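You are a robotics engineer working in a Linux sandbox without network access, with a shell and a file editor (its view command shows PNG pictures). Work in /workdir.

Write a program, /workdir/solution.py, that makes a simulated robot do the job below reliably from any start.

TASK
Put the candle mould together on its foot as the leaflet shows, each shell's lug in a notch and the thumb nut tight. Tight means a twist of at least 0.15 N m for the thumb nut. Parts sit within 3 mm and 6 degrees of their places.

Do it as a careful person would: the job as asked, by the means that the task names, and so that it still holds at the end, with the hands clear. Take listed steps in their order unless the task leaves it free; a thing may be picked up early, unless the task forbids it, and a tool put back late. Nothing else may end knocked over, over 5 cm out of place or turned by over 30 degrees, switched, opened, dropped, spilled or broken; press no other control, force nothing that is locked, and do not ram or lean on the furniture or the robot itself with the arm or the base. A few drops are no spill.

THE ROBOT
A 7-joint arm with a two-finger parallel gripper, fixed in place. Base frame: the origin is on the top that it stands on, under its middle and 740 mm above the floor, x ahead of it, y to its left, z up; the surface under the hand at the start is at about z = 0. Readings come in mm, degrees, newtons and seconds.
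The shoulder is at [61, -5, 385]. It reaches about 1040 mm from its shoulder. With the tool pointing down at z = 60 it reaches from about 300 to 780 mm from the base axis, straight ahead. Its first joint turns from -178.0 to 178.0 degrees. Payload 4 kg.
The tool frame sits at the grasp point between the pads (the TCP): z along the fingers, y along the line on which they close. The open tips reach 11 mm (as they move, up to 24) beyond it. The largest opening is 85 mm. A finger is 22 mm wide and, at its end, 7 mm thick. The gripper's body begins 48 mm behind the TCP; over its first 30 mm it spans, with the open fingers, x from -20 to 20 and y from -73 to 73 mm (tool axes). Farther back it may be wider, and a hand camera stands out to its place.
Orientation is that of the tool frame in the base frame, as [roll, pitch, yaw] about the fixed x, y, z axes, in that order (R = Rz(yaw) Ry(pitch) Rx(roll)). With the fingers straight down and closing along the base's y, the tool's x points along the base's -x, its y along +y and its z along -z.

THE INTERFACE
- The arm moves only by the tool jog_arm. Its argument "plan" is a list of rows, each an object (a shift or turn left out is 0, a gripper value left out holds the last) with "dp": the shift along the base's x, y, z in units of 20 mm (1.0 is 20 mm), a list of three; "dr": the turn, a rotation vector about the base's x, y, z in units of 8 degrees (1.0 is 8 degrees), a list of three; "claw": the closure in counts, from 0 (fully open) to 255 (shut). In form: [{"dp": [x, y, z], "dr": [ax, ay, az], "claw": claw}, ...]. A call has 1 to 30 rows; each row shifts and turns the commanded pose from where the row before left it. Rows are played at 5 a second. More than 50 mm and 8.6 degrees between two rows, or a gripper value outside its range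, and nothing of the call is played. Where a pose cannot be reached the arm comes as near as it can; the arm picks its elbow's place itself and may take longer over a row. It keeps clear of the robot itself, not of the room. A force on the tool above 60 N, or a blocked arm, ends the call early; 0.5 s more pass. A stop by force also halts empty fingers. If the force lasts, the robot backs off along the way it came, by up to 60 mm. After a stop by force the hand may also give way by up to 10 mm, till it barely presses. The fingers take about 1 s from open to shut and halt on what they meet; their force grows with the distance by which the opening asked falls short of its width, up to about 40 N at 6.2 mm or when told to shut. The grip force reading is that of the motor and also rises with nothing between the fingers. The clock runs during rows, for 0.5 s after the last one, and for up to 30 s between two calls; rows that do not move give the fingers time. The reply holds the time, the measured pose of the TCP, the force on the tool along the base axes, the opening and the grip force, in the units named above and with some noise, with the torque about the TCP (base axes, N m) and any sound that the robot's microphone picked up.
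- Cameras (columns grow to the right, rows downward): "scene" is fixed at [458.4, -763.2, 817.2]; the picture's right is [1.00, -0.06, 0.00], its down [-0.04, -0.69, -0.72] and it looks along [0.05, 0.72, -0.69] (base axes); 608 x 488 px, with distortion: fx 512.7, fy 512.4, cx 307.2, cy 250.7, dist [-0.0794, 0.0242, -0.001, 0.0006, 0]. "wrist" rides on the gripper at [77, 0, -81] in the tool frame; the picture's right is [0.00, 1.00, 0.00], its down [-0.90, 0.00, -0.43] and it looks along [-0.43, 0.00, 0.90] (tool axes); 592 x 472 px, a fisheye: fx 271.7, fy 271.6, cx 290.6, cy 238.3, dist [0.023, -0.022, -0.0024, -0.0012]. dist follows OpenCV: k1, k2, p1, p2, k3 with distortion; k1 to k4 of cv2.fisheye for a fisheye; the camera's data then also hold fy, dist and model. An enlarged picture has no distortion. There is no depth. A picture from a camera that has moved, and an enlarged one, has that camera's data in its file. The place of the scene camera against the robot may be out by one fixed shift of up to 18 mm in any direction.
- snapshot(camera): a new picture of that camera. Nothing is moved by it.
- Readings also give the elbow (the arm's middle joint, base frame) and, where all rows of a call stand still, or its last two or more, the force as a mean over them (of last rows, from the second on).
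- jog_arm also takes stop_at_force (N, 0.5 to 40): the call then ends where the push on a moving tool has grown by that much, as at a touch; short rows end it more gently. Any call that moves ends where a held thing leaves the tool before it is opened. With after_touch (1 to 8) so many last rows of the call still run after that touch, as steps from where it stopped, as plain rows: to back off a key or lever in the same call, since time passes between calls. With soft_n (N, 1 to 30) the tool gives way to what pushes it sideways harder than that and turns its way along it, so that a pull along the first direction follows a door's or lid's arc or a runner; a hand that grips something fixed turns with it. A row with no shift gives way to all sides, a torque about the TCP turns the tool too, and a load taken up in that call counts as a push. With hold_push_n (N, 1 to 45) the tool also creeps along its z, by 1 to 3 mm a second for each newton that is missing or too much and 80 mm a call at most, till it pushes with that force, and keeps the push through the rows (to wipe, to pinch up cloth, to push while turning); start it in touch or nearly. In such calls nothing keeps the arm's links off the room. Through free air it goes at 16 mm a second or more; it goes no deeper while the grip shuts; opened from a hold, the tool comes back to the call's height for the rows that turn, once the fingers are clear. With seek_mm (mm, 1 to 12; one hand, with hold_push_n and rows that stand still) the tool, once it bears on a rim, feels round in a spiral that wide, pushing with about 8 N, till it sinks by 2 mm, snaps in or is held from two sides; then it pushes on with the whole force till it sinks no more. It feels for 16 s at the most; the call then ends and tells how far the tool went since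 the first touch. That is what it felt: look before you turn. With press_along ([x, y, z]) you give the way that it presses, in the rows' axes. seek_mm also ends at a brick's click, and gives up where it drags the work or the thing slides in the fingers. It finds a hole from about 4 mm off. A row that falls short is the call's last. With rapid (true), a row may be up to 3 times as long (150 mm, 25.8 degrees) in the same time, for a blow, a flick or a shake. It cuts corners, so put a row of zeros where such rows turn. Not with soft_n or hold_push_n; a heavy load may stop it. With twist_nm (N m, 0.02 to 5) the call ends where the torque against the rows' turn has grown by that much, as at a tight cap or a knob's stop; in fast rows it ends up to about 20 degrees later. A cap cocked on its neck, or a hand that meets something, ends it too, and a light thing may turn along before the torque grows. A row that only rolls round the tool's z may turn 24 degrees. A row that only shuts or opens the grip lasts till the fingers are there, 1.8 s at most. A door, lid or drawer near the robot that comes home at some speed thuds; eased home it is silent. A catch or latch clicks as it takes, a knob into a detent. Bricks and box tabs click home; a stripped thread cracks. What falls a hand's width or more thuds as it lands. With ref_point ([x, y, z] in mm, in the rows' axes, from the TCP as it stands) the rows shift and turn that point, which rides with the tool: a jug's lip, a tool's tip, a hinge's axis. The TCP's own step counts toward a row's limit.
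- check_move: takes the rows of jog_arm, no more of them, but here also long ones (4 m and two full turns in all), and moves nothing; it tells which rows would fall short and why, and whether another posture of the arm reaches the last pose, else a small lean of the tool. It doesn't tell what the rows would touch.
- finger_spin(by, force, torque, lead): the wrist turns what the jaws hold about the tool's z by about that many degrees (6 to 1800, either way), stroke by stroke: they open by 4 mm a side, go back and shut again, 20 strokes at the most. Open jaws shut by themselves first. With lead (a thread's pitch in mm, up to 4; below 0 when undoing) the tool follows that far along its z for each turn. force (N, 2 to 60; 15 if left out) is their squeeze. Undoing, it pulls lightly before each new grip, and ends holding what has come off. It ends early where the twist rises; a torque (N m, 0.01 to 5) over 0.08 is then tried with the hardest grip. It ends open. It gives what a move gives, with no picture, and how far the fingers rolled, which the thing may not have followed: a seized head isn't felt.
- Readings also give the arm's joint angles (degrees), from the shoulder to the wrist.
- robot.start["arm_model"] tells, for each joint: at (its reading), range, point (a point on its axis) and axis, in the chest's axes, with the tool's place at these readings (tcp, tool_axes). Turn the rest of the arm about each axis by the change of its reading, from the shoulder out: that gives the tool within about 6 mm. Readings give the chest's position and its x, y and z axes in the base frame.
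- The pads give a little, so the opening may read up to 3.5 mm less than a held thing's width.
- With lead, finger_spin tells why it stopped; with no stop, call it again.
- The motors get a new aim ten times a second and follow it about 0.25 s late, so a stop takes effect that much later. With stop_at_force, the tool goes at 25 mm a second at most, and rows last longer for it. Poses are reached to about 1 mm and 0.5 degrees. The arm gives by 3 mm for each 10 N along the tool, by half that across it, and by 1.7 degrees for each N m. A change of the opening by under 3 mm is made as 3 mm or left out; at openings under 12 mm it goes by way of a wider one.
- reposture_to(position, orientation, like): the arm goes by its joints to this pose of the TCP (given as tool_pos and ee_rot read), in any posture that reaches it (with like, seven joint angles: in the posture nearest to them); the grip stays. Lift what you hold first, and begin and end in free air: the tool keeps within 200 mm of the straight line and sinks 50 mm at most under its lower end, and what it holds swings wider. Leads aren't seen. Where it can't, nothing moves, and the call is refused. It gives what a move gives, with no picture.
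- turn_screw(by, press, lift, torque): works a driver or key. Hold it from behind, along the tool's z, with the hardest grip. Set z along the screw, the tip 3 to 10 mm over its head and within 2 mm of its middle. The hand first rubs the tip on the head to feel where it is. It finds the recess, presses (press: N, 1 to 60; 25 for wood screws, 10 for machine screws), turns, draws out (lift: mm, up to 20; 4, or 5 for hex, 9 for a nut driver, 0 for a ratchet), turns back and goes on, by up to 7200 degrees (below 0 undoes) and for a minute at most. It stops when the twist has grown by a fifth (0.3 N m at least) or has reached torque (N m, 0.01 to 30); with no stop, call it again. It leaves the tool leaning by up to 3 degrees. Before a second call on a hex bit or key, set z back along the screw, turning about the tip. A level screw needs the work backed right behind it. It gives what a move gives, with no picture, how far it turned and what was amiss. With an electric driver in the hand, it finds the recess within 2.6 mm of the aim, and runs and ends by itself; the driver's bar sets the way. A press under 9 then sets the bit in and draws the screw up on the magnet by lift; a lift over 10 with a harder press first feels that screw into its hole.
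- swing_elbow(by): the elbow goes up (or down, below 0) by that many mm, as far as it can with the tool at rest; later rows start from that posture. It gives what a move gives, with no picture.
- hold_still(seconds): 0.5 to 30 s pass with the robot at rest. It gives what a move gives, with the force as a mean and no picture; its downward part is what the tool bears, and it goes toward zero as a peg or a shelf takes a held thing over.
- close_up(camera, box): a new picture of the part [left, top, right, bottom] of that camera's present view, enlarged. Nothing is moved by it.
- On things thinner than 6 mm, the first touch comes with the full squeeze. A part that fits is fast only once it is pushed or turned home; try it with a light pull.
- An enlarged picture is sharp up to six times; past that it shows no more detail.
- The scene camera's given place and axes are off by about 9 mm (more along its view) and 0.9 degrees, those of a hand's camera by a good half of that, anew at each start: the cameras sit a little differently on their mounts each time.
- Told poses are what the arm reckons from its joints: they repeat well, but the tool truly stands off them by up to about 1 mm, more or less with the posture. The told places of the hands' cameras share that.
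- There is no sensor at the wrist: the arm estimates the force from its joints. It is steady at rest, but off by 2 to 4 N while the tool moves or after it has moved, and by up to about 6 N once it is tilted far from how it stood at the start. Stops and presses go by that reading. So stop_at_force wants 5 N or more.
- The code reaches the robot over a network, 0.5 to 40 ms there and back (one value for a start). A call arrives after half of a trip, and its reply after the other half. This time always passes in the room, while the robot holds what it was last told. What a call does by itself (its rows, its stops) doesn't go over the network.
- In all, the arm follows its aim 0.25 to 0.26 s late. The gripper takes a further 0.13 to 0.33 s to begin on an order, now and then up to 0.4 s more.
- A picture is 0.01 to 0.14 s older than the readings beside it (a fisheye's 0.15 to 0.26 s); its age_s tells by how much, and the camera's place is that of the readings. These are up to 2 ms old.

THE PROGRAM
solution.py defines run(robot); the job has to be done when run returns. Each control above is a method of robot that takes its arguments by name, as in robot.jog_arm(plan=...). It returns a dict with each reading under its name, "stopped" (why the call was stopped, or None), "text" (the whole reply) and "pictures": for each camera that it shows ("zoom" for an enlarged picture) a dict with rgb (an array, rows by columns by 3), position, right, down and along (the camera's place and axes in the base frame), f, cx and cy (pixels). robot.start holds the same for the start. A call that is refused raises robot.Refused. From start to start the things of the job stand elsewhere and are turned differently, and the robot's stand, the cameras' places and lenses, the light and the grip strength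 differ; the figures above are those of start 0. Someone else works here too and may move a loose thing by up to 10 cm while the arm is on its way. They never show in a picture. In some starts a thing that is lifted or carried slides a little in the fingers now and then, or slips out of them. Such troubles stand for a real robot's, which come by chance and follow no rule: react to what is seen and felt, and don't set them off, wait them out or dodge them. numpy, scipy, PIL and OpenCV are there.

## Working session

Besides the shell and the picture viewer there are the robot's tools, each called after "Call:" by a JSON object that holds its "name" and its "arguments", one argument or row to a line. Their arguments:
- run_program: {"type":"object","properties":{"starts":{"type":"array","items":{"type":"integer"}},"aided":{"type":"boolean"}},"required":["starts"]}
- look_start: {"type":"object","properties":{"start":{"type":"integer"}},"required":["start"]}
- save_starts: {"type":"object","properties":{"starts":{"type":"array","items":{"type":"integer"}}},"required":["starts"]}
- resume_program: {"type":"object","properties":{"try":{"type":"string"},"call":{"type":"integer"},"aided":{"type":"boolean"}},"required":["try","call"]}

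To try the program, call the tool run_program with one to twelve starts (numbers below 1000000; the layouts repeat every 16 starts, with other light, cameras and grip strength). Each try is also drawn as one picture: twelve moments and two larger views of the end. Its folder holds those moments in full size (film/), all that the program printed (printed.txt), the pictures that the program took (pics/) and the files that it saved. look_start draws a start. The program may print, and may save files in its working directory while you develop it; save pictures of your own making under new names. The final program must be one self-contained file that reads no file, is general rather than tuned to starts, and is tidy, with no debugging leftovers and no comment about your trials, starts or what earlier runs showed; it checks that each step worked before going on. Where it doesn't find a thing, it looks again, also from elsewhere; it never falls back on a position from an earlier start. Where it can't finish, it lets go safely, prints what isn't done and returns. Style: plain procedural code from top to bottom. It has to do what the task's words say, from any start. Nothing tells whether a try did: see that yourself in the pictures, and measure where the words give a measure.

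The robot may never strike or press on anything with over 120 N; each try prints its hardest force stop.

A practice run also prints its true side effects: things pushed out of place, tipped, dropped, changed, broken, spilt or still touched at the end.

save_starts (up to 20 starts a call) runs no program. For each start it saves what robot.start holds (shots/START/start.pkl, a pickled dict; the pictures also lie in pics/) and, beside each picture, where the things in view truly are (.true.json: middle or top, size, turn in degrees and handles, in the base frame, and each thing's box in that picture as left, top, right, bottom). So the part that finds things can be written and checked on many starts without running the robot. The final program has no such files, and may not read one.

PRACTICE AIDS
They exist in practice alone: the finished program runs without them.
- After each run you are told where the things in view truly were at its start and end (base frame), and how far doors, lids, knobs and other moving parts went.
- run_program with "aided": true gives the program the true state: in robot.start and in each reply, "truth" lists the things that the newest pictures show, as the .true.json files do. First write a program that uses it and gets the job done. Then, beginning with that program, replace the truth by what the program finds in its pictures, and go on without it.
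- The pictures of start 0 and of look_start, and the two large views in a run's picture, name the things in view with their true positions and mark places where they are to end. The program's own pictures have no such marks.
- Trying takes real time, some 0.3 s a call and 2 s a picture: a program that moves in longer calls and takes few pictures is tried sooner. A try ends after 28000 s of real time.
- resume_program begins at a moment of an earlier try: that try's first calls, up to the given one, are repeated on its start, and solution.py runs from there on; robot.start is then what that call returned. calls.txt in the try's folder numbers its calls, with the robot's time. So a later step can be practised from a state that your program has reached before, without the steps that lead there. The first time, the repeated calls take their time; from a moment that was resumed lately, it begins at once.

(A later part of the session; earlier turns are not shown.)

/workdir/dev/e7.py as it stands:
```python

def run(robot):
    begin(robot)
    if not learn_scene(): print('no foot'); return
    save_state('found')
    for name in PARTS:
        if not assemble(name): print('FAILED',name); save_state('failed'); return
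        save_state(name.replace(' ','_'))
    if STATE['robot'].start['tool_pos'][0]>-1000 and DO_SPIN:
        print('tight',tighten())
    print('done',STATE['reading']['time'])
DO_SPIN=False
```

```bash
cd /workdir && ls && wc -l src/*.py dev/hooks.py dev/e7.py dev/e8.py && cat build.sh && cat src/a_geom.py src/b_shapes.py
```

```text
__pycache__
bak
build.sh
dev
lst.py
mont.py
pics
rect.py
runs
shots
solution.py
src
start0
   71 src/a_geom.py
  130 src/b_shapes.py
   57 src/c_parts.py
  156 src/d_fit.py
   87 src/e_arm.py
  123 src/f_space.py
  233 src/g_motion.py
  272 src/h_plan.py
   92 src/i_see.py
  189 src/j_map.py
  130 src/k_find.py
  321 src/m_work.py
   38 dev/hooks.py
   12 dev/e7.py
   54 dev/e8.py
 1965 total
#!/bin/bash
# ./build.sh [dev/eN.py]
cd /workdir
if [ -n "$1" ]; then cat src/[a-z]_*.py dev/hooks.py "$@" > solution.py; else cat src/[a-z]_*.py > solution.py; fi
python3 -m py_compile solution.py && wc -l solution.py
"""Assembles the candle mould: plug, two shells, two bands, collar, wick bar, thumb nut.

All parts are found by matching their known shapes to the edges in the hand camera's
pictures. Lengths are in mm, angles in degrees, poses are 4 x 4 matrices in the base frame.
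"""
import cv2
import numpy as np
from numpy.linalg import inv as inverse
from scipy import ndimage
from scipy.optimize import least_squares
from scipy.spatial.transform import Rotation

STATE = {}


# ---------------------------------------------------------------- poses

def shift(x=0.0, y=0.0, z=0.0):
    pose = np.eye(4)
    pose[:3, 3] = x, y, z
    return pose


def spin(vector):
    pose = np.eye(4)
    pose[:3, :3] = cv2.Rodrigues(np.radians(np.asarray(vector, float)))[0]
    return pose


def rot_x(angle):
    return spin([angle, 0, 0])


def rot_y(angle):
    return spin([0, angle, 0])


def rot_z(angle):
    return spin([0, 0, angle])


def carry(pose, points):
    return np.asarray(points, float) @ pose[:3, :3].T + pose[:3, 3]


def unit(vectors):
    vectors = np.asarray(vectors, float)
    return vectors / (np.linalg.norm(vectors, axis=-1, keepdims=True) + 1e-12)


def turn_between(start, end):
    """Rotation vector, in base axes, that takes the one pose's axes to the other's."""
    return Rotation.from_matrix(end[:3, :3] @ start[:3, :3].T).as_rotvec(degrees=True)


def nudged(pose, step, pivot):
    """The pose shifted by step[:3] and turned by step[3:] about a point."""
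    return shift(*(pivot + step[:3])) @ spin(step[3:]) @ shift(*-pivot) @ pose


def heading(vector):
    return float(np.degrees(np.arctan2(vector[1], vector[0])))


def lean(pose):
    return float(np.degrees(np.arccos(np.clip(pose[2, 2], -1, 1))))


def wrapped(angle, period=360.0):
    return (angle + period / 2) % period - period / 2


# ---------------------------------------------------------------- shapes

CELL = 0.1


def line_points(start, end, spacing):
    start, end = np.asarray(start, float), np.asarray(end, float)
    count = max(1, int(round(np.linalg.norm(end - start) / spacing)))
    return start + ((np.arange(count) + 0.5) / count)[:, None] * (end - start)


def make_shape(outline=(), half=False, boxes=(), slot=0.0, extra=(), mute=(), spacing=1.5):
    """A body turned from an outline of (radius, height) corners, counter-clockwise, plus boxes.

    half keeps the side x > 0; slot is the sine of the half angle of two notches on the x axis;
    mute lists corners that show no clean edge; extra lists further lines on the surface.
    """
    outline = np.array(outline, float).reshape(-1, 2)
    sides = np.roll(outline, -1, 0) - outline
    normals = unit(np.c_[sides[:, 1], -sides[:, 0]])
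    edges = []

    def add(points, tangents, outward):
        edges.append(np.c_[points, np.broadcast_to(unit(tangents), points.shape),
                           np.broadcast_to(unit(outward), points.shape)])

    for k, (radius, height) in enumerate(outline):
        if radius > 0 and k not in mute:
            span = np.pi if half else 2 * np.pi
            angle = line_points([-span / 2], [span / 2], min(spacing / radius, 0.35))[:, 0]
            radial = np.c_[np.cos(angle), np.sin(angle), 0 * angle]
            if slot and radius > 15:
                radial = radial[np.abs(radial[:, 1]) > slot + 0.01]
            out = normals[k] + normals[k - 1]
            add(radial * radius + [0, 0, height], np.cross([0, 0, 1], radial),
                radial * out[0] + [0, 0, out[1]])
        for side in (1, -1):
            pair = np.array([outline[k], outline[k] + sides[k]])
            if half:
                ends = np.c_[[0, 0], side * pair[:, 0], pair[:, 1]]
                add(line_points(*ends, spacing), ends[1] - ends[0], [-1, side * normals[k, 0], normals[k, 1]])
            if slot and pair[:, 0].min() > 15:
                for hand in (1, -1):
                    ends = np.c_[side * np.sqrt(1 - slot ** 2) * pair[:, 0], hand * slot * pair[:, 0], pair[:, 1]]
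                    add(line_points(*ends, spacing / 2), ends[1] - ends[0],
                        [side * normals[k, 0], -hand, normals[k, 1]])
    for low, high in boxes:
        for axis in range(3):
            for signs in ((-1, -1), (-1, 1), (1, -1), (1, 1)):
                out = np.insert(np.array(signs, float), axis, 0)
                along = np.eye(3)[axis]
                ends = [np.where(out + way * along > 0, high, low) for way in (-1, 1)]
                add(line_points(*ends, spacing), along, out)
    for points, tangents, outward in extra:
        add(points, tangents, outward)
    edges = np.vstack(edges)
    size = (outline.max(0) / CELL).astype(int) + 3 if len(outline) else (3, 3)
    section = np.zeros((size[1], size[0]), np.uint8)
    if len(outline):
        cv2.fillPoly(section, [np.round(outline / CELL).astype(np.int32)], 1)
    low, high = edges[:, :3].min(0), edges[:, :3].max(0)
    return {"outline": outline, "sides": sides, "normals": normals, "half": half, "boxes": boxes,
            "slot": slot, "edges": edges, "section": section > 0, "spacing": spacing,
            "low": low, "high": high, "middle": (low + high) / 2, "reach": np.linalg.norm(high - low) / 2}


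def inside(shape, points):
    x, y, z = points[..., 0], points[..., 1], points[..., 2]
    radius = np.hypot(x, y)
    rows, columns = shape["section"].shape
    hit = shape["section"][np.clip(z / CELL + 0.5, 0, rows - 1).astype(int),
                           np.clip(radius / CELL + 0.5, 0, columns - 1).astype(int)] & (z > 0)
    if shape["half"]:
        hit &= x > 0
    if shape["slot"]:
        hit &= (np.abs(y) > shape["slot"] * radius) | (radius < 15)
    for low, high in shape["boxes"]:
        hit |= ((x > low[0]) & (x < high[0]) & (y > low[1]) & (y < high[1]) & (z > low[2]) & (z < high[2]))
    return hit


def limbs(shape, eye):
    """Outlines of the shape's round faces as seen from a point given in the shape's frame."""
    found = []
    for corner, side, normal in zip(shape["outline"], shape["sides"], shape["normals"]):
        if normal[0] < 0.3:
            continue
        cosine = (corner[0] - normal[1] / normal[0] * (eye[2] - corner[1])) / (np.hypot(*eye[:2]) + 1e-6)
        for way in (1, -1) if abs(cosine) < 1 else ():
            angle = np.arctan2(eye[1], eye[0]) + way * np.arccos(cosine)
            plane = np.array([[np.cos(angle), np.sin(angle), 0], [0, 0, 1]])
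            if shape["half"] and plane[0, 0] < 0.03:
                continue
            if shape["slot"] and corner[0] > 15 and abs(plane[0, 1]) < shape["slot"]:
                continue
            points = line_points(corner, corner + side, shape["spacing"]) @ plane
            rest = np.r_[unit(side @ plane), normal @ plane]
            found.append(np.c_[points, np.tile(rest, (len(points), 1))])
    return found


def hidden(shape, points, eye, first=0.5):
    """Which points the shape hides from the eye; all given in the shape's frame."""
    way = unit(eye - points)
    with np.errstate(divide="ignore", invalid="ignore"):
        a, b = (shape["low"] - 1 - points) / way, (shape["high"] + 1 - points) / way
    enter = np.maximum(np.minimum(a, b).max(1), first)
    leave = np.minimum(np.maximum(a, b).min(1), np.linalg.norm(eye - points, axis=1))
    if "plain" in shape:
        return leave > enter
    near = np.flatnonzero(leave > enter)
    out = np.zeros(len(points), bool)
    steps = enter[near, None] + (leave - enter)[near, None] * np.linspace(0, 1, 48) ** 1.6
    out[near] = inside(shape, points[near, None] + way[near, None] * steps[..., None]).any(1)
    return out


def seen_edges(shape, pose, eye, blockers=(), every=1):
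    """Points and directions, in the base frame, of the shape's edges that the eye can see."""
    local = carry(inverse(pose), eye)
    edges = np.vstack([shape["edges"]] + limbs(shape, local))[::every]
    edges = edges[~hidden(shape, edges[:, :3] + 0.2 * edges[:, 6:9], local)]
    lifted = carry(pose, edges[:, :3] + 0.5 * edges[:, 6:9])
    free = np.ones(len(edges), bool)
    for other, place in blockers:
        back = inverse(place)
        free &= ~hidden(other, carry(back, lifted), carry(back, eye), first=1.0)
    return carry(pose, edges[free, :3]), edges[free, 3:6] @ pose[:3, :3].T
```

```bash
cd /workdir && cat src/c_parts.py src/d_fit.py
```

```text
# ---------------------------------------------------------------- the mould's parts

def band_shape(bore, outer):
    return make_shape([(bore + 0.6, 0), (outer, 0), (outer, 14), (bore + 0.6, 14), (bore, 13.2), (bore, 0.8)],
                      mute=(4, 5))


def bar_shape():
    angle = np.arange(0, 2 * np.pi, 0.35)
    radial = np.c_[np.cos(angle), np.sin(angle), 0 * angle]
    hole = [(3.18 * radial + [0, 0, height], np.cross([0, 0, 1], radial), [0, 0, way]) for height, way in ((9, 1), (0, -1))]
    return make_shape(boxes=[((-36, -9, 0), (36, 9, 9))], extra=hole)


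ROD_TIP, SOCKET_TOP = 162.0, 30.6
SHELL = make_shape([(19.95, 0), (22.95, 0), (22.95, 34.8), (29.45, 34.8), (29.45, 38.9), (25.9, 38.9), (25.9, 74.2),
                    (25.4, 74.9), (22.95, 74.9), (22.95, 108), (21.9, 109.8), (19.95, 109.8)],
                   half=True, boxes=[((21, -2.8, 0), (30, 2.8, 20))])
SHAPES = {
    "foot": make_shape([(0, 12.6), (31, 12.6), (31, 13.6), (31, SOCKET_TOP), (25, SOCKET_TOP), (23.5, 29.1),
                        (23.5, 13.6), (2.5, 13.6), (2.5, 141.5), (2.5, 160.5), (1.5, ROD_TIP), (0, ROD_TIP)],
                       slot=0.171, mute=(1,), boxes=[((-57, -57, 0), (57, 57, 12.2))]),
    "plug": make_shape([(2.9, 0), (23, 0), (23, 2.55), (19.4, 2.55), (19.4, 24.1), (17, 26.65), (2.9, 26.65)]),
    "first shell": SHELL,
    "second shell": SHELL,
    "blue band": band_shape(26.6, 30.2),
    "yellow band": band_shape(23.6, 28.0),
    "collar": make_shape([(23.5, 0), (27.85, 0), (29.5, 21.25), (25.95, 21.25), (19.9, 9.25), (19.9, 7.25),
                          (23.5, 7.25)]),
    "wick bar": bar_shape(),
    "thumb nut": make_shape([(2.5, 0), (7.1, 0), (7.1, 5), (13.37, 5), (13.37, 15), (3.17, 15), (2.5, 14)],
                            spacing=1.0),
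}
TRAY_RIMS = [((-105, 96, 0), (105, 100, 9)), ((-105, -100, 0), (105, -96, 9)),
             ((101, -100, 0), (105, 100, 9)), ((-105, -100, 0), (-101, 100, 9))]
TRAY = make_shape(boxes=TRAY_RIMS + [((-103, -98, 0), (103, 98, 5))], spacing=5.0)

# In the leaflet's order. seat is the height of the part's underside over the foot's where it ends, entry where it
# is lined up. The pads close on its width and stay above grip. rests lists the angles from upright at which it
# can lie on the table, and hull the (radius, bottom, top) of cylinders that hold it.
HALF_TUBE = {"seat": 16.2, "entry": 46.0, "width": 45.9, "grip": 88.0, "rests": (0, 95.4, -90),
             "hull": [(30, 0, 39), (26, 39, 75), (23, 75, 110)]}
PARTS = {
    "plug": {"seat": 13.6, "entry": 168.0, "width": 38.8, "grip": 11.0, "rests": (0, 99.5, 180),
             "hull": [(23, 0, 3), (19.5, 3, 27)]},
    "first shell": HALF_TUBE,
    "second shell": HALF_TUBE,
    "blue band": {"seat": 55.1, "entry": 134.0, "width": 60.4, "grip": 2.5, "rests": (0, 90), "hull": [(30.2, 0, 14)]},
    "yellow band": {"seat": 91.1, "entry": 134.0, "width": 56.0, "grip": 2.5, "rests": (0, 90), "hull": [(28, 0, 14)]},
    "collar": {"seat": 118.8, "entry": 134.0, "width": 59.0, "grip": 4.0, "rests": (0, 85.6, 180),
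               "hull": [(29.5, 0, 21.3)]},
    "wick bar": {"seat": 140.0, "entry": 168.0, "width": 18.0, "grip": 2.2, "rests": (0, 90), "hull": []},
    "thumb nut": {"seat": 149.0, "entry": 168.0, "width": 26.7, "grip": 4.5, "rests": (0, 90, 180),
                  "hull": [(13.4, 0, 15)]},
}

# ---------------------------------------------------------------- pictures and edge fitting

def to_pixels(view, points):
    """Pixel places of points given in the camera's frame."""
    x, y, z = points[..., 0], points[..., 1], points[..., 2]
    if view.get("model") == "fisheye":
        radius = np.hypot(x, y) + 1e-9
        angle = np.arctan2(radius, z)
        scale = angle * np.polyval(np.r_[view["dist"][::-1], 1], angle ** 2) / radius
    else:
        scale = 1 / np.maximum(z, 1.0)
    return np.stack([x * scale * view["f"] + view["cx"], y * scale * view.get("fy", view["f"]) + view["cy"]], -1)


def camera_of(view):
    return view["hand"] @ STATE["mount"]


def in_frame(view, pixels, margin=3):
    rows, columns = view["rgb"].shape[:2]
    u, v = pixels[..., 0], pixels[..., 1]
    good = (u > margin) & (v > margin) & (u < columns - 1 - margin) & (v < rows - 1 - margin)
    if view.get("model") == "fisheye":
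        good &= np.hypot(u - view["cx"], v - view["cy"]) < 1.03 * view["f"]
    return good


def slopes(view, blur):
    """Gradients of the picture's three channels, in units of a just clear edge."""
    blur = min((1.0, 1.6, 2.5, 4.0), key=lambda level: abs(level - blur))
    store = STATE["slopes"]
    found = [entry for entry in store if entry[0] is view and entry[1] == blur]
    if not found:
        smooth = cv2.GaussianBlur(np.log(view["rgb"].astype(np.float32) + 40), (0, 0), blur)
        across, down = (cv2.Sobel(smooth, cv2.CV_32F, *way, ksize=1) * (1.25 * blur) for way in ((1, 0), (0, 1)))
        grain = np.median(np.sqrt((across ** 2 + down ** 2).sum(2))[::3, ::3])
        level = np.float32(0.035 + 1.5 * min(grain, 0.05))
        found = [(view, blur, (across / level, down / level))]
        store[:] = store[-7:] + found
    return found[0][2]


def edge_matches(view, points, tangents, reach, pivot):
    """For each model point the picture's edges across it, and how poses move it across.

    Gives the edges' offsets in mm, their strengths from 0 to 1, and the offset's
    derivatives by the thing's pose and by the camera's mount.
    """
    camera = camera_of(view)
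    local = carry(inverse(camera), points)
    pixels = to_pixels(view, local)
    bend = np.stack([(to_pixels(view, local + 0.1 * axis) - pixels) / 0.1 for axis in np.eye(3)], -1)
    along = np.einsum("nij,nj->ni", bend, tangents @ camera[:3, :3])
    normal = unit(np.c_[-along[:, 1], along[:, 0]])
    pull = np.einsum("ni,nij->nj", normal, bend)
    density = np.linalg.norm(pull, axis=1)
    keep = in_frame(view, pixels) & (local[:, 2] > 20) & (np.linalg.norm(along, axis=1) > 0.2 * density)
    if keep.sum() < 3:
        return None
    points, local, pixels, normal, density = (a[keep] for a in (points, local, pixels, normal, density))
    pull = pull[keep] / density[:, None]
    span = max(reach * np.median(density), 3.0)
    stride = max(span / 24, 0.7)
    steps = np.arange(-np.ceil(span / stride) - 1, np.ceil(span / stride) + 2) * stride
    spots = (pixels[:, None] + normal[:, None] * steps[None, :, None]).astype(np.float32)
    across, down = (cv2.remap(image, spots[..., 0], spots[..., 1], cv2.INTER_LINEAR)
                    for image in slopes(view, max(1.1 * stride, 0.14 * np.median(density))))
    nx, ny = normal[:, 0, None, None], normal[:, 1, None, None]
    steep = np.sqrt(((across * nx + down * ny) ** 2).sum(2))
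    power = np.maximum(steep ** 2 - 5 * ((across * ny - down * nx) ** 2).sum(2), 0)[:, 1:-1]
    before, here, after = steep[:, :-2], steep[:, 1:-1], steep[:, 2:]
    strength = np.where((here > before) & (here >= after), power / (power + 1), 0)
    offset = steps[1:-1] + stride * 0.5 * (before - after) / np.minimum(before - 2 * here + after, -1e-6)
    best = np.argsort(-strength, 1)[:, :6]
    strength = np.take_along_axis(strength, best, 1)
    offset = np.where(strength > 0, np.take_along_axis(offset, best, 1), 0) / density[:, None]
    world = pull @ camera[:3, :3].T
    degree = np.pi / 180
    return {"offset": offset, "strength": strength, "pixel": 1 / density, "keep": keep,
            "by_pose": np.c_[world, np.cross(points - pivot, world) * degree],
            "by_mount": -np.c_[pull, np.cross(local, pull) * degree]}


def agreement(match, moved, width):
    """How well each point meets an edge after moving by that much, and where that edge is."""
    width = np.maximum(width, 0.7 * match["pixel"])[:, None]
    vote = match["strength"] * np.exp(-0.5 * ((match["offset"] - moved[..., None]) / width) ** 2)
    best = vote.argmax(-1)
    return vote.max(-1), match["offset"][np.arange(len(width)), best]


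def gather(shape, pose, views, reach, blockers, every=1):
    pivot = carry(pose, shape["middle"])
    found = []
    for view in views:
        edges = seen_edges(shape, pose, camera_of(view)[:3, 3], list(blockers) + view.get("blockers", []), every)
        match = edge_matches(view, *edges, reach, pivot)
        if match:
            match.pop("keep")
            found.append(match)
    return {key: np.concatenate([match[key] for match in found]) for key in found[0]} if found else None


def solve_step(match, jacobian, slack, widths, start=None, anchor=0.0):
    """Least-squares step that lays the points on edges; slack is the spread allowed to each unknown."""
    step = np.zeros(jacobian.shape[1]) if start is None else start
    stiff = 1 / np.asarray(slack, float) ** 2
    for width in widths:
        weight, offset = agreement(match, jacobian @ step, width)
        weight = weight / (np.maximum(width, match["pixel"]) * 2) ** 2
        step = np.linalg.solve(jacobian.T * weight @ jacobian + np.diag(stiff),
                               jacobian.T @ (weight * offset) - stiff * anchor)
    return step



def refine(shape, pose, views, slack, reach, blockers=(), axes=np.eye(3), finest=0.25):
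    """The pose that lays the shape on the views' edges, and the share of its edges that are met.

    slack is the spread allowed to shifts along and turns about the axes; reach is how far off it may start.
    """
    basis, total = np.kron(np.eye(2), axes), np.zeros(6)
    widths = np.geomspace(max(reach, 0.5), finest, 3 + int(np.log2(max(reach, 0.5) / finest)))
    for width in widths:
        match = gather(shape, pose, views, 2.5 * width, blockers, 2 if width > 1 else 1)
        if match is None or len(match["pixel"]) < 15:
            return pose, 0.0
        jacobian = match["by_pose"] @ basis
        step = solve_step(match, jacobian, slack, [width] * 5, anchor=total)
        pose, total = nudged(pose, basis @ step, carry(pose, shape["middle"])), total + step
    return pose, float(agreement(match, jacobian @ step, finest)[0].mean())


def best_shifts(shape, pose, views, reach, blockers=(), axes=np.eye(3)[:, :2], count=1):
    """The poses, shifted along two axes by up to reach, at which the most edges are met, with their shares."""
    match = gather(shape, pose, views, 1.3 * reach, blockers, 3)
    if match is None:
        return [(pose, 0.0)]
    grid = np.stack(np.meshgrid(*[np.linspace(-reach, reach, 25)] * 2), -1) @ axes.T
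    score = agreement(match, grid @ match["by_pose"][:, :3].T, reach / 14)[0].mean(-1)
    peaks = np.flatnonzero(score == ndimage.maximum_filter(score, 3))
    peaks = peaks[np.argsort(-score.ravel()[peaks])[:count]]
    return [(shift(*grid.reshape(-1, 3)[k]) @ pose, score.flat[k]) for k in peaks]


def best_of(fits):
    return max(fits, key=lambda fit: fit[1])


def best_fit(shape, starts, views, slack, reach, blockers=(), finest=0.3):
    """The best fit that can be had from these poses, which may be off along the table by up to reach."""
    rough = [fit for start in starts for fit in best_shifts(shape, start, views, reach, blockers, count=2)]
    rough.sort(key=lambda fit: -fit[1])
    return best_of(refine(shape, pose, views, slack, 2.0, blockers, finest=finest) for pose, _ in rough[:min(2 + len(starts) // 5, 8)])
```

```bash
cd /workdir && cat src/e_arm.py src/f_space.py src/g_motion.py
```

```text
# ---------------------------------------------------------------- the arm's kinematics

UPPER_ARM, FOREARM, WRIST_TO_TCP = 420.8, 314.4, 309.4
DOWN = np.diag([-1.0, 1.0, -1.0, 1.0])


def batch_spin(axis, angles):
    cross = np.cross(np.eye(3), axis)
    angles = np.radians(angles)[:, None, None]
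    return np.eye(3) + np.sin(angles) * cross + (1 - np.cos(angles)) * (cross @ cross)


def forward(joints):
    """Tool poses, joint places and joint axes for rows of joint angles."""
    arm = STATE["arm"]
    joints = np.atleast_2d(joints)
    turn, origin = np.eye(3)[None], arm["chest"][None]
    places, axes = [], []
    for k in range(7):
        place = origin + turn @ arm["point"][k]
        places.append(np.broadcast_to(place, (len(joints), 3)))
        turn = turn @ batch_spin(arm["axis"][k], joints[:, k] - arm["at"][k])
        axes.append(turn @ arm["axis"][k])
        origin = place - turn @ arm["point"][k]
    poses = np.tile(np.eye(4), (len(joints), 1, 1))
    poses[:, :3, :3] = turn @ arm["tool_axes"].T
    poses[:, :3, 3] = origin + turn @ arm["tcp"]
    return poses, np.stack(places, 1), np.stack(axes, 1)


def read_arm(start):
    arm = {key: np.array(value, float) for key, value in start["arm_model"].items()}
    arm["axis"] = unit(arm["axis"])
    arm["tool_axes"] = Rotation.from_matrix(arm["tool_axes"]).as_matrix()
    arm["chest"] = np.array(start["chest position"], float)
    STATE["arm"] = arm
    poses, places, _ = forward(np.zeros(7))
    arm["shoulder"] = np.r_[places[0, 0, :2], places[0, 1, 2]]
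    arm["rest"] = poses[0, :3, :3]


def follow(joints, targets, rounds=3):
    """Joint angles near the given ones that reach the targets with joint 3 kept; NaN where none do."""
    joints = np.array(joints, float)
    moving = [0, 1, 3, 4, 5, 6]
    for step in range(rounds + 1):
        poses, places, axes = forward(joints)
        twist = np.cross(poses[:, :3, :3], targets[:, :3, :3], axis=1).sum(2) / 2
        miss = np.c_[targets[:, :3, 3] - poses[:, :3, 3], 300 * twist]
        if step < rounds:
            rates = np.concatenate([np.cross(axes, poses[:, None, :3, 3] - places), 300 * axes], 2)[:, moving]
            change = np.linalg.solve(rates @ rates.transpose(0, 2, 1) + 25 * np.eye(6), rates @ miss[..., None])
            joints[:, moving] += np.clip(np.degrees(change[..., 0]), -25, 25)
    joints[np.linalg.norm(miss, axis=1) > 1.0] = np.nan
    return joints


def joint_room(joints):
    """Degrees left to the nearest end of a joint's range; negative where out of reach."""
    limits = STATE["arm"]["range"] + np.array([[0, 0]] * 3 + [[8, -1]] + [[0, 0]] * 3)
    return np.nan_to_num(np.minimum(joints - limits[:, 0], limits[:, 1] - joints).min(-1), nan=-99.0)


def postures(targets, swings=(0, -35, 35, -70, 70)):
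    """All elbow-up postures for each target: the target's index and the joint angles."""
    arm = STATE["arm"]
    index, swing, flip = (a.ravel() for a in np.meshgrid(np.arange(len(targets)), swings, (1, -1), indexing="ij"))
    goal = targets[index]
    wrist = goal[:, :3, 3] - WRIST_TO_TCP * goal[:, :3, 2] - arm["shoulder"]
    cosine = ((wrist ** 2).sum(1) - UPPER_ARM ** 2 - FOREARM ** 2) / (2 * UPPER_ARM * FOREARM)
    elbow = np.arccos(np.clip(cosine, -0.9, 0.995))
    out, up = FOREARM * np.sin(elbow), UPPER_ARM + FOREARM * np.cos(elbow)
    ahead, aside = out * np.cos(np.radians(swing)), -out * np.sin(np.radians(swing))
    lift = np.arccos(np.clip(wrist[:, 2] / np.hypot(ahead, up), -1, 1)) - np.arctan2(ahead, up)
    base = np.arctan2(wrist[:, 1], wrist[:, 0]) - np.arctan2(aside, ahead * np.cos(lift) + up * np.sin(lift))
    joints = np.c_[np.degrees(base), np.degrees(lift), swing, np.degrees(elbow), np.zeros((len(index), 3))]
    left = arm["rest"] @ forward(joints)[0][:, :3, :3].transpose(0, 2, 1) @ goal[:, :3, :3] @ arm["rest"].T
    joints[:, 4] = -np.degrees(np.arctan2(flip * left[:, 1, 2], flip * left[:, 0, 2]))
    joints[:, 5] = flip * np.degrees(np.arccos(np.clip(left[:, 2, 2], -1, 1)))
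    joints[:, 6] = -np.degrees(np.arctan2(flip * left[:, 2, 1], -flip * left[:, 2, 0]))
    joints = wrapped(joints)
    near = joint_room(joints) > -6
    joints = follow(joints[near], goal[near])
    good = joint_room(joints) > 0
    return index[near][good], joints[good]


# ---------------------------------------------------------------- keeping clear

def tip_reach(width):
    """How far the finger tips reach beyond the TCP at this opening."""
    return np.sqrt(57.15 ** 2 - (width / 2 - 5.2) ** 2) - 32.5


def hand_boxes(width):
    """The hand as boxes (place in the tool frame, half sizes), the fingers first."""
    def between(low, high):
        return shift(*np.add(low, high) / 2), np.abs(np.subtract(high, low)) / 2

    def link(start, end, half_x, half_y):
        way = np.subtract(end, start)
        place = shift(0, *np.add(start, end) / 2) @ rot_x(-np.degrees(np.arctan2(*way)))
        return place, np.array([half_x, half_y, np.linalg.norm(way) / 2 + 5])

    tip, gap = tip_reach(width), width / 2
    crank = np.radians(48 * (1 - width / 85))
    boxes = []
    for side in (1, -1):
        knuckle = (side * (gap + 8), tip - 48.5)
        heel = (side * (gap + 26), tip - 53.5)
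        boxes += [between((-11, side * gap, tip - 37.5), (11, side * (gap + 7), tip)),
                  between((-7.5, side * (gap + 7), tip - 44), (7.5, side * (gap + 13.5), tip - 6.5)),
                  link(knuckle, heel, 14, 6.5), link((side * 13.2, -81), knuckle, 18, 6),
                  link((side * (30.6 + 32 * np.cos(crank - 0.1)), -87.5 + 32 * np.sin(crank - 0.1)), heel, 13.5, 7)]
    return boxes + [between((-19, -24, -66), (19, 24, -48)), between((-22, -43, -104), (22, 43, -66)),
                    between((-55, -18, -126), (-30, 18, -83)), between((38, -8, -131), (75, 8, -104)),
                    between((66, -16, -121), (103, 16, -82)), between((38, -47, -177), (85, 47, -135))]


def box_points(half, spacing):
    grid = np.stack(np.meshgrid(*(np.linspace(-h, h, int(np.ceil(2 * h / spacing)) + 1) for h in half)), -1)
    grid = grid.reshape(-1, 3)
    return grid[(np.abs(grid) > half - 1e-6).any(1)]


def hand_points(width):
    """Groups of points on the hand, each with the radius that they stand for."""
    store = STATE.setdefault("hand points", {})
    width = round(min(width, 85))
    if width not in store:
        boxes = hand_boxes(width)
        store[width] = [(carry(place, box_points(half, 7.5 if k < 11 else 10)), 0.0 if k < 10 else 1.0 if k < 12 else 7.0)
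                        for k, (place, half) in enumerate(boxes)]
        store[width].append((np.c_[np.zeros((9, 2)), np.linspace(-122, -310, 9)], 44.0))
    return store[width]


def block(place, low, high, margin, name=""):
    return {"name": name, "back": inverse(place), "middle": np.add(low, high) / 2,
            "half": np.subtract(high, low) / 2, "margin": margin}


def post(place, radius, low, high, margin, name="", half=False):
    return {"name": name, "back": inverse(place), "radius": radius, "span": (low, high),
            "cut": half, "margin": margin}


def gap_to(obstacle, points):
    """Distance from points to an obstacle, less the margin that is to be kept from it."""
    local = carry(obstacle["back"], points)
    if "field" in obstacle:
        cells = np.clip(local / obstacle["cell"], 0, np.array(obstacle["field"].shape) - 1)
        beyond = np.linalg.norm(local - cells * obstacle["cell"], axis=-1)
        within = ndimage.map_coordinates(obstacle["field"], np.moveaxis(cells, -1, 0), order=1)
        return np.hypot(within, beyond) - obstacle["margin"]
    if "radius" in obstacle:
        x, y, z = local[..., 0], local[..., 1], local[..., 2]
        aside = np.hypot(x, y) - obstacle["radius"]
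        if obstacle["cut"]:
            aside = np.maximum(aside, -x)
        apart = [aside, np.maximum(obstacle["span"][0] - z, z - obstacle["span"][1])]
    else:
        apart = [np.abs(local[..., k] - obstacle["middle"][k]) - obstacle["half"][k] for k in range(3)]
    outside = np.sqrt(sum(np.maximum(a, 0) ** 2 for a in apart))
    return outside + np.minimum(np.maximum.reduce(apart), 0) - obstacle["margin"]


def clearance(poses, groups, obstacles, enough=15.0):
    """Least gap, up to enough, between the obstacles and the groups of points at each pose."""
    least = np.full(len(poses), enough)
    middles = np.array([(points.min(0) + points.max(0)) / 2 for points, _ in groups])
    sizes = np.array([np.linalg.norm(points - middle, axis=1).max() + radius
                      for (points, radius), middle in zip(groups, middles)])
    turns = poses[:, :3, :3].transpose(0, 2, 1)
    middles = middles @ turns + poses[:, None, :3, 3]
    for obstacle in obstacles:
        rough = gap_to(obstacle, middles) - sizes
        for k in np.flatnonzero(rough.min(0, initial=enough) < enough):
            near = np.flatnonzero((rough[:, k] < least) & (least >= 0))
            if len(near):
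                points, radius = groups[k]
                gaps = gap_to(obstacle, points @ turns[near] + poses[near, None, :3, 3]).min(1) - radius
                least[near] = np.minimum(least[near], gaps)
    return least


def own_stand():
    """The robot's pedestal, mast and first link."""
    return [block(np.eye(4), (-88, -132, 56), (122, 214, 101), 8, "stand"),
            post(np.eye(4), 116, 0, 60, 5, "stand"), post(shift(-50, 165), 46, 100, 1500, 15, "stand"),
            post(shift(*STATE["arm"]["shoulder"][:2]), 56, 100, 440, 15, "stand")]


def table_top(margin):
    return block(np.eye(4), (-3000, -3000, -200), (3000, 3000, 0), margin, "table")


def arm_clearance(joints, obstacles):
    """Least gap between the arm's links and the obstacles, and between the hand and the upper arm."""
    poses, places, _ = forward(joints)
    shoulder, elbow, wrist = places[:, 1], places[:, 3], places[:, 5]
    links = np.stack([shoulder + share * (elbow - shoulder) for share in (0.5, 0.75, 1.0)]
                     + [elbow + share * (wrist - elbow) for share in (0.2, 0.4, 0.6, 0.8, 1.0)], 1)
    least = np.min([gap_to(obstacle, links).min(1) for obstacle in obstacles], 0) - 62
    upper = np.stack([shoulder + share * (elbow - shoulder) for share in np.linspace(0, 0.7, 7)], 1)
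    hand = np.array([[0, 0, 0], [0, 0, -70], [65, 0, -100], [50, 0, -155], [0, 0, -150], [0, 0, -230]])
    hand = hand @ poses[:, :3, :3].transpose(0, 2, 1) + poses[:, None, :3, 3]
    return np.minimum(least, np.linalg.norm(hand[:, :, None] - upper[:, None], axis=3).min((1, 2)) - 120)


# ---------------------------------------------------------------- moving

def call(name, **arguments):
    """Runs a control of the robot and keeps its readings."""
    reply = getattr(STATE["robot"], name)(**arguments)
    if "tool_pos" in reply:
        STATE["reading"] = reply
    return reply


def told_pose():
    pose = shift(*STATE["reading"]["tool_pos"])
    pose[:3, :3] = Rotation.from_euler("xyz", STATE["reading"]["ee_rot"], degrees=True).as_matrix()
    return pose


def hand_pose():
    """The tool's pose, brought into line with the pose that the last picture was given."""
    told = told_pose()
    return nudged(told, STATE["bias"], told[:3, 3])


def joints_now():
    return np.array(STATE["reading"]["joint angles"], float)


def opening():
    return float(STATE["reading"]["gripper_width"])


def rows_to(target, speed):
    here = hand_pose()
    way, turn = target[:3, 3] - here[:3, 3], turn_between(here, target)
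    count = int(max(1, np.ceil(np.linalg.norm(way) * 5 / speed), np.ceil(np.linalg.norm(turn) / 5)))
    count = min(count, 27)
    return [{"dp": (way / count / 20).tolist(), "dr": (turn / count / 8).tolist()}] * count


def move_to(target, speed=100.0, **guards):
    """A straight move; tells whether it ran to its end."""
    return not call("jog_arm", plan=rows_to(target, speed) + [{"dp": [0, 0, 0]}] * 2, **guards)["stopped"]


def settle_at(target, speed=60.0, within=0.15, **guards):
    """A straight move, repeated until the hand stands exactly at the target."""
    for _ in range(4):
        if not move_to(target, speed, **guards):
            return False
        here = hand_pose()
        if np.linalg.norm(here[:3, 3] - target[:3, 3]) < within and np.linalg.norm(turn_between(here, target)) < within:
            break
    return True


def set_opening(width):
    counts = np.interp(width, [0, 11.2, 25.3, 45.1, 65.1, 85], [255, 220, 180, 120, 60, 0])
    call("jog_arm", plan=[{"claw": int(round(counts))}, {"dp": [0, 0, 0]}])


def moving_points():
    """Points of the hand and of what it holds."""
    groups = list(hand_points(opening()))
    if STATE["held"]:
        name, place = STATE["held"]
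        groups.append((carry(place, SHAPES[name]["edges"][::6, :3]), 0.0))
    return groups


def way_is_clear(stops, obstacles, margin):
    """Whether the arm may go by its joints from stop to stop; the margin fades towards both ends."""
    path = np.vstack([np.linspace(a, b, 2 + int(np.abs(b - a).max() / 1.5)) for a, b in zip(stops, stops[1:])])
    poses = forward(path)[0]
    gaps = clearance(poses, moving_points(), obstacles, margin)
    from_ends = [np.linalg.norm(poses[:, :3, 3] - poses[k, :3, 3], axis=1) / 4 + min(gaps[k], 3) - 1 for k in (0, -1)]
    return ((gaps >= np.minimum(margin, np.minimum(*from_ends))).all()
            and arm_clearance(path, obstacles).min() > min(0, arm_clearance(path[:1], obstacles)[0]) - 5)


def raised(joints, height):
    """The posture with the tool's TCP brought up to at least that height, or as near as may be."""
    pose = forward(joints)[0]
    rise = max(height - pose[0, 2, 3], 0)
    out = joints[None]
    for _ in range(int(rise / 40) + 1):
        pose[0, 2, 3] += rise / (int(rise / 40) + 1)
        higher = follow(out, pose)
        out = higher if joint_room(higher)[0] > 0 else out - [0, 3, 0, 0, 0, 0, 0]
    return out[0]


def route_to(goal, obstacles):
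    """Stops of a clear way in joint space from here to the goal posture, or None."""
    start = joints_now()
    routes = [[start, goal]]
    for height in (200, 260, 330, 420):
        out, back = raised(start, height), raised(goal, height)
        routes += [[start, out, goal], [start, back, goal], [start, out, back, goal]]
    for lift, elbow in ((15, 95), (5, 70)):
        out, back = (np.r_[q[0], lift, q[2], elbow, q[4:]] for q in (raised(start, 300), raised(goal, 300)))
        routes.append([start, raised(start, 300), out, back, raised(goal, 300), goal])
    return next((route for route in routes if way_is_clear(route, obstacles, 25.0)), None)


def run_leg(start, end):
    """One leg by the joints, cut into pieces short enough to stay near a straight line."""
    poses = forward(np.linspace(start, end, 15))[0]
    places = poses[:, :3, 3]
    bulge = np.linalg.norm(places - np.linspace(places[0], places[-1], 15), axis=1).max()
    sag = min(places[0, 2], places[-1, 2]) - places[:, 2].min()
    span = np.abs(end - start).max()
    if span < 0.5:
        return True
    if bulge < 110 and sag < 30:
        try:
            angles = Rotation.from_matrix(poses[-1, :3, :3]).as_euler("xyz", degrees=True)
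            reply = call("reposture_to", position=places[-1].tolist(), orientation=angles.tolist(), like=end.tolist())
            return not reply["stopped"]
        except STATE["robot"].Refused as refusal:
            trace("refused", str(refusal), np.round(joints_now()), np.round(start), np.round(end))
            if span < 25:
                return False
    return run_leg(start, (start + end) / 2) and run_leg((start + end) / 2, end)


def travel(goal, obstacles):
    """Takes the arm through free air to a posture; tells whether it got there."""
    route = route_to(goal, obstacles)
    if route is None:
        trace("no route")
        return False
    if not all(run_leg(start, end) for start, end in zip(route, route[1:])):
        return False
    call("hold_still", seconds=0.5)
    return True


def strain(joints):
    """Low for plain postures far from the joints' ends and from a straight wrist."""
    return (np.abs(joints[..., 2]) / 30 + np.maximum(18 - joint_room(joints), 0) / 3
            + np.maximum(22 - np.abs(joints[..., 5]), 0) / 3)


def distance(joints, others):
    """What it costs to go from one posture to another."""
    return np.abs(joints - others).max(-1) / 90 + np.abs(joints - others).sum(-1) / 400


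# ---------------------------------------------------------------- looking

MOUNT = np.array([[0, -0.9026, -0.4305, 77], [1, 0, 0, 0], [0, -0.4305, 0.9026, -82], [0, 0, 0, 1]])
MOUNT[:3, :3] = Rotation.from_matrix(MOUNT[:3, :3]).as_matrix()


def as_view(picture):
    """A picture of the hand camera with the hand's pose and the fingers that stand in the way."""
    camera = shift(*picture["position"])
    axes = np.array([picture["right"], picture["down"], picture["along"]], float).T
    camera[:3, :3] = Rotation.from_matrix(axes).as_matrix()
    hand, told = camera @ inverse(MOUNT), told_pose()
    STATE["bias"] = np.r_[hand[:3, 3] - told[:3, 3], turn_between(told, hand)]
    view = dict(picture, hand=hand, width=opening())
    view["blockers"] = finger_blockers(hand, opening())
    if STATE["held"]:
        view["blockers"].append((SHAPES[STATE["held"][0]], hand @ STATE["held"][1]))
    keep_view(view)
    return view


def finger_blockers(hand, width):
    return [({"low": -half, "high": half, "plain": True}, hand @ place) for place, half in hand_boxes(width)[:12]]


def snapshot():
    return as_view(call("snapshot", camera="wrist")["pictures"]["wrist"])


def zoom_on(points, margin=0.0):
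    """A list of one enlarged picture that takes in these points with a margin in mm; empty if they are out of view."""
    lens = STATE["lens"]
    local = carry(inverse(hand_pose() @ STATE["mount"]), np.atleast_2d(points))
    pixels = to_pixels(lens, local)
    middle = (pixels.min(0) + pixels.max(0)) / 2
    if not in_frame(lens, middle, 25):
        return []
    half = max(np.ptp(pixels, axis=0).max() / 2 + margin * lens["f"] / np.linalg.norm(local, axis=1).min(), 20)
    rows, columns = lens["rgb"].shape[:2]
    box = np.clip(np.r_[middle - half, middle + half], 0, [columns, rows] * 2)
    return [as_view(call("close_up", camera="wrist", box=[int(v) for v in box])["pictures"]["zoom"])]


def eye_poses(point, distances, slants, azimuths, aims=(0,)):
    """Hand poses whose camera looks at the point from those sides; aim turns the view off the point."""
    poses = [shift(*point) @ rot_z(azimuth) @ rot_y(slant) @ shift(z=distance) @ rot_z(90) @ rot_x(180 + aim)
             @ rot_z(180) @ inverse(STATE["mount"])
             for distance in distances for slant in slants for azimuth in azimuths for aim in aims]
    return np.array(poses)


def hindrance(point, eyes, earlier):
    """For each eye, what speaks against it: known things in the way, or the side of an earlier view."""
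    marks = point + np.array([[0, 0, 0], [20, 0, 0], [-20, 0, 0], [0, 20, 0], [0, -20, 0]])
    rays = marks + (eyes[:, None] - marks) * np.linspace(0.1, 0.8, 12)[:, None, None, None]
    blocked = np.any([gap_to(body, rays) < -body["margin"] / 3 for body in obstacles() if body["name"] != "unknown"], (0, 1))
    same = [unit(eyes - point) @ unit(camera_of(view)[:3, 3] - point) > 0.85 for view in earlier]
    return 12 * blocked.mean(1) + 8 * np.sum(same, 0)


def go_to_look(point, ranges, slants, azimuths, gap, earlier=None):
    """Takes the camera to the handiest of these places that is free; tells whether there was one."""
    around = obstacles()
    hands = eye_poses(point, ranges, slants, azimuths, (0, 10, 20, -10, -20))
    hands = hands[clearance(hands, moving_points(), around, gap) >= gap]
    index, joints = postures(hands) if len(hands) else ([], [])
    if not len(index):
        return False
    cost = strain(joints) + distance(joints, joints_now()) + 99 * (arm_clearance(joints, around) < 0)
    if earlier is not None:
        eyes = (hands @ STATE["mount"])[:, :3, 3]
        cost += (hindrance(point, eyes, earlier) - 4 * unit(eyes - point)[:, 2])[index]
    return any(travel(joints[k], around) for k in np.argsort(cost)[:5] if cost[k] < 90)


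def closer_view(point, size, earlier=()):
    """An enlarged picture of all within that size of a point, from another side than the earlier views."""
    camera = hand_pose() @ STATE["mount"]
    way, local = camera[:3, 3] - point, carry(inverse(camera), point)
    handy = (200 < np.linalg.norm(way) < 380 and unit(way)[2] > 0.75 and local[2] > 0
             and (np.abs(local[:2] / local[2] - [0, -0.15]) < [0.65, 0.55] - size / local[2]).all()
             and hindrance(point, camera[None, :3, 3], earlier)[0] == 0)
    if handy or go_to_look(point, (270, 330), (15, 28, 42), np.arange(0, 360, 30), 12.0, earlier):
        return zoom_on(point, size)
    return []
```

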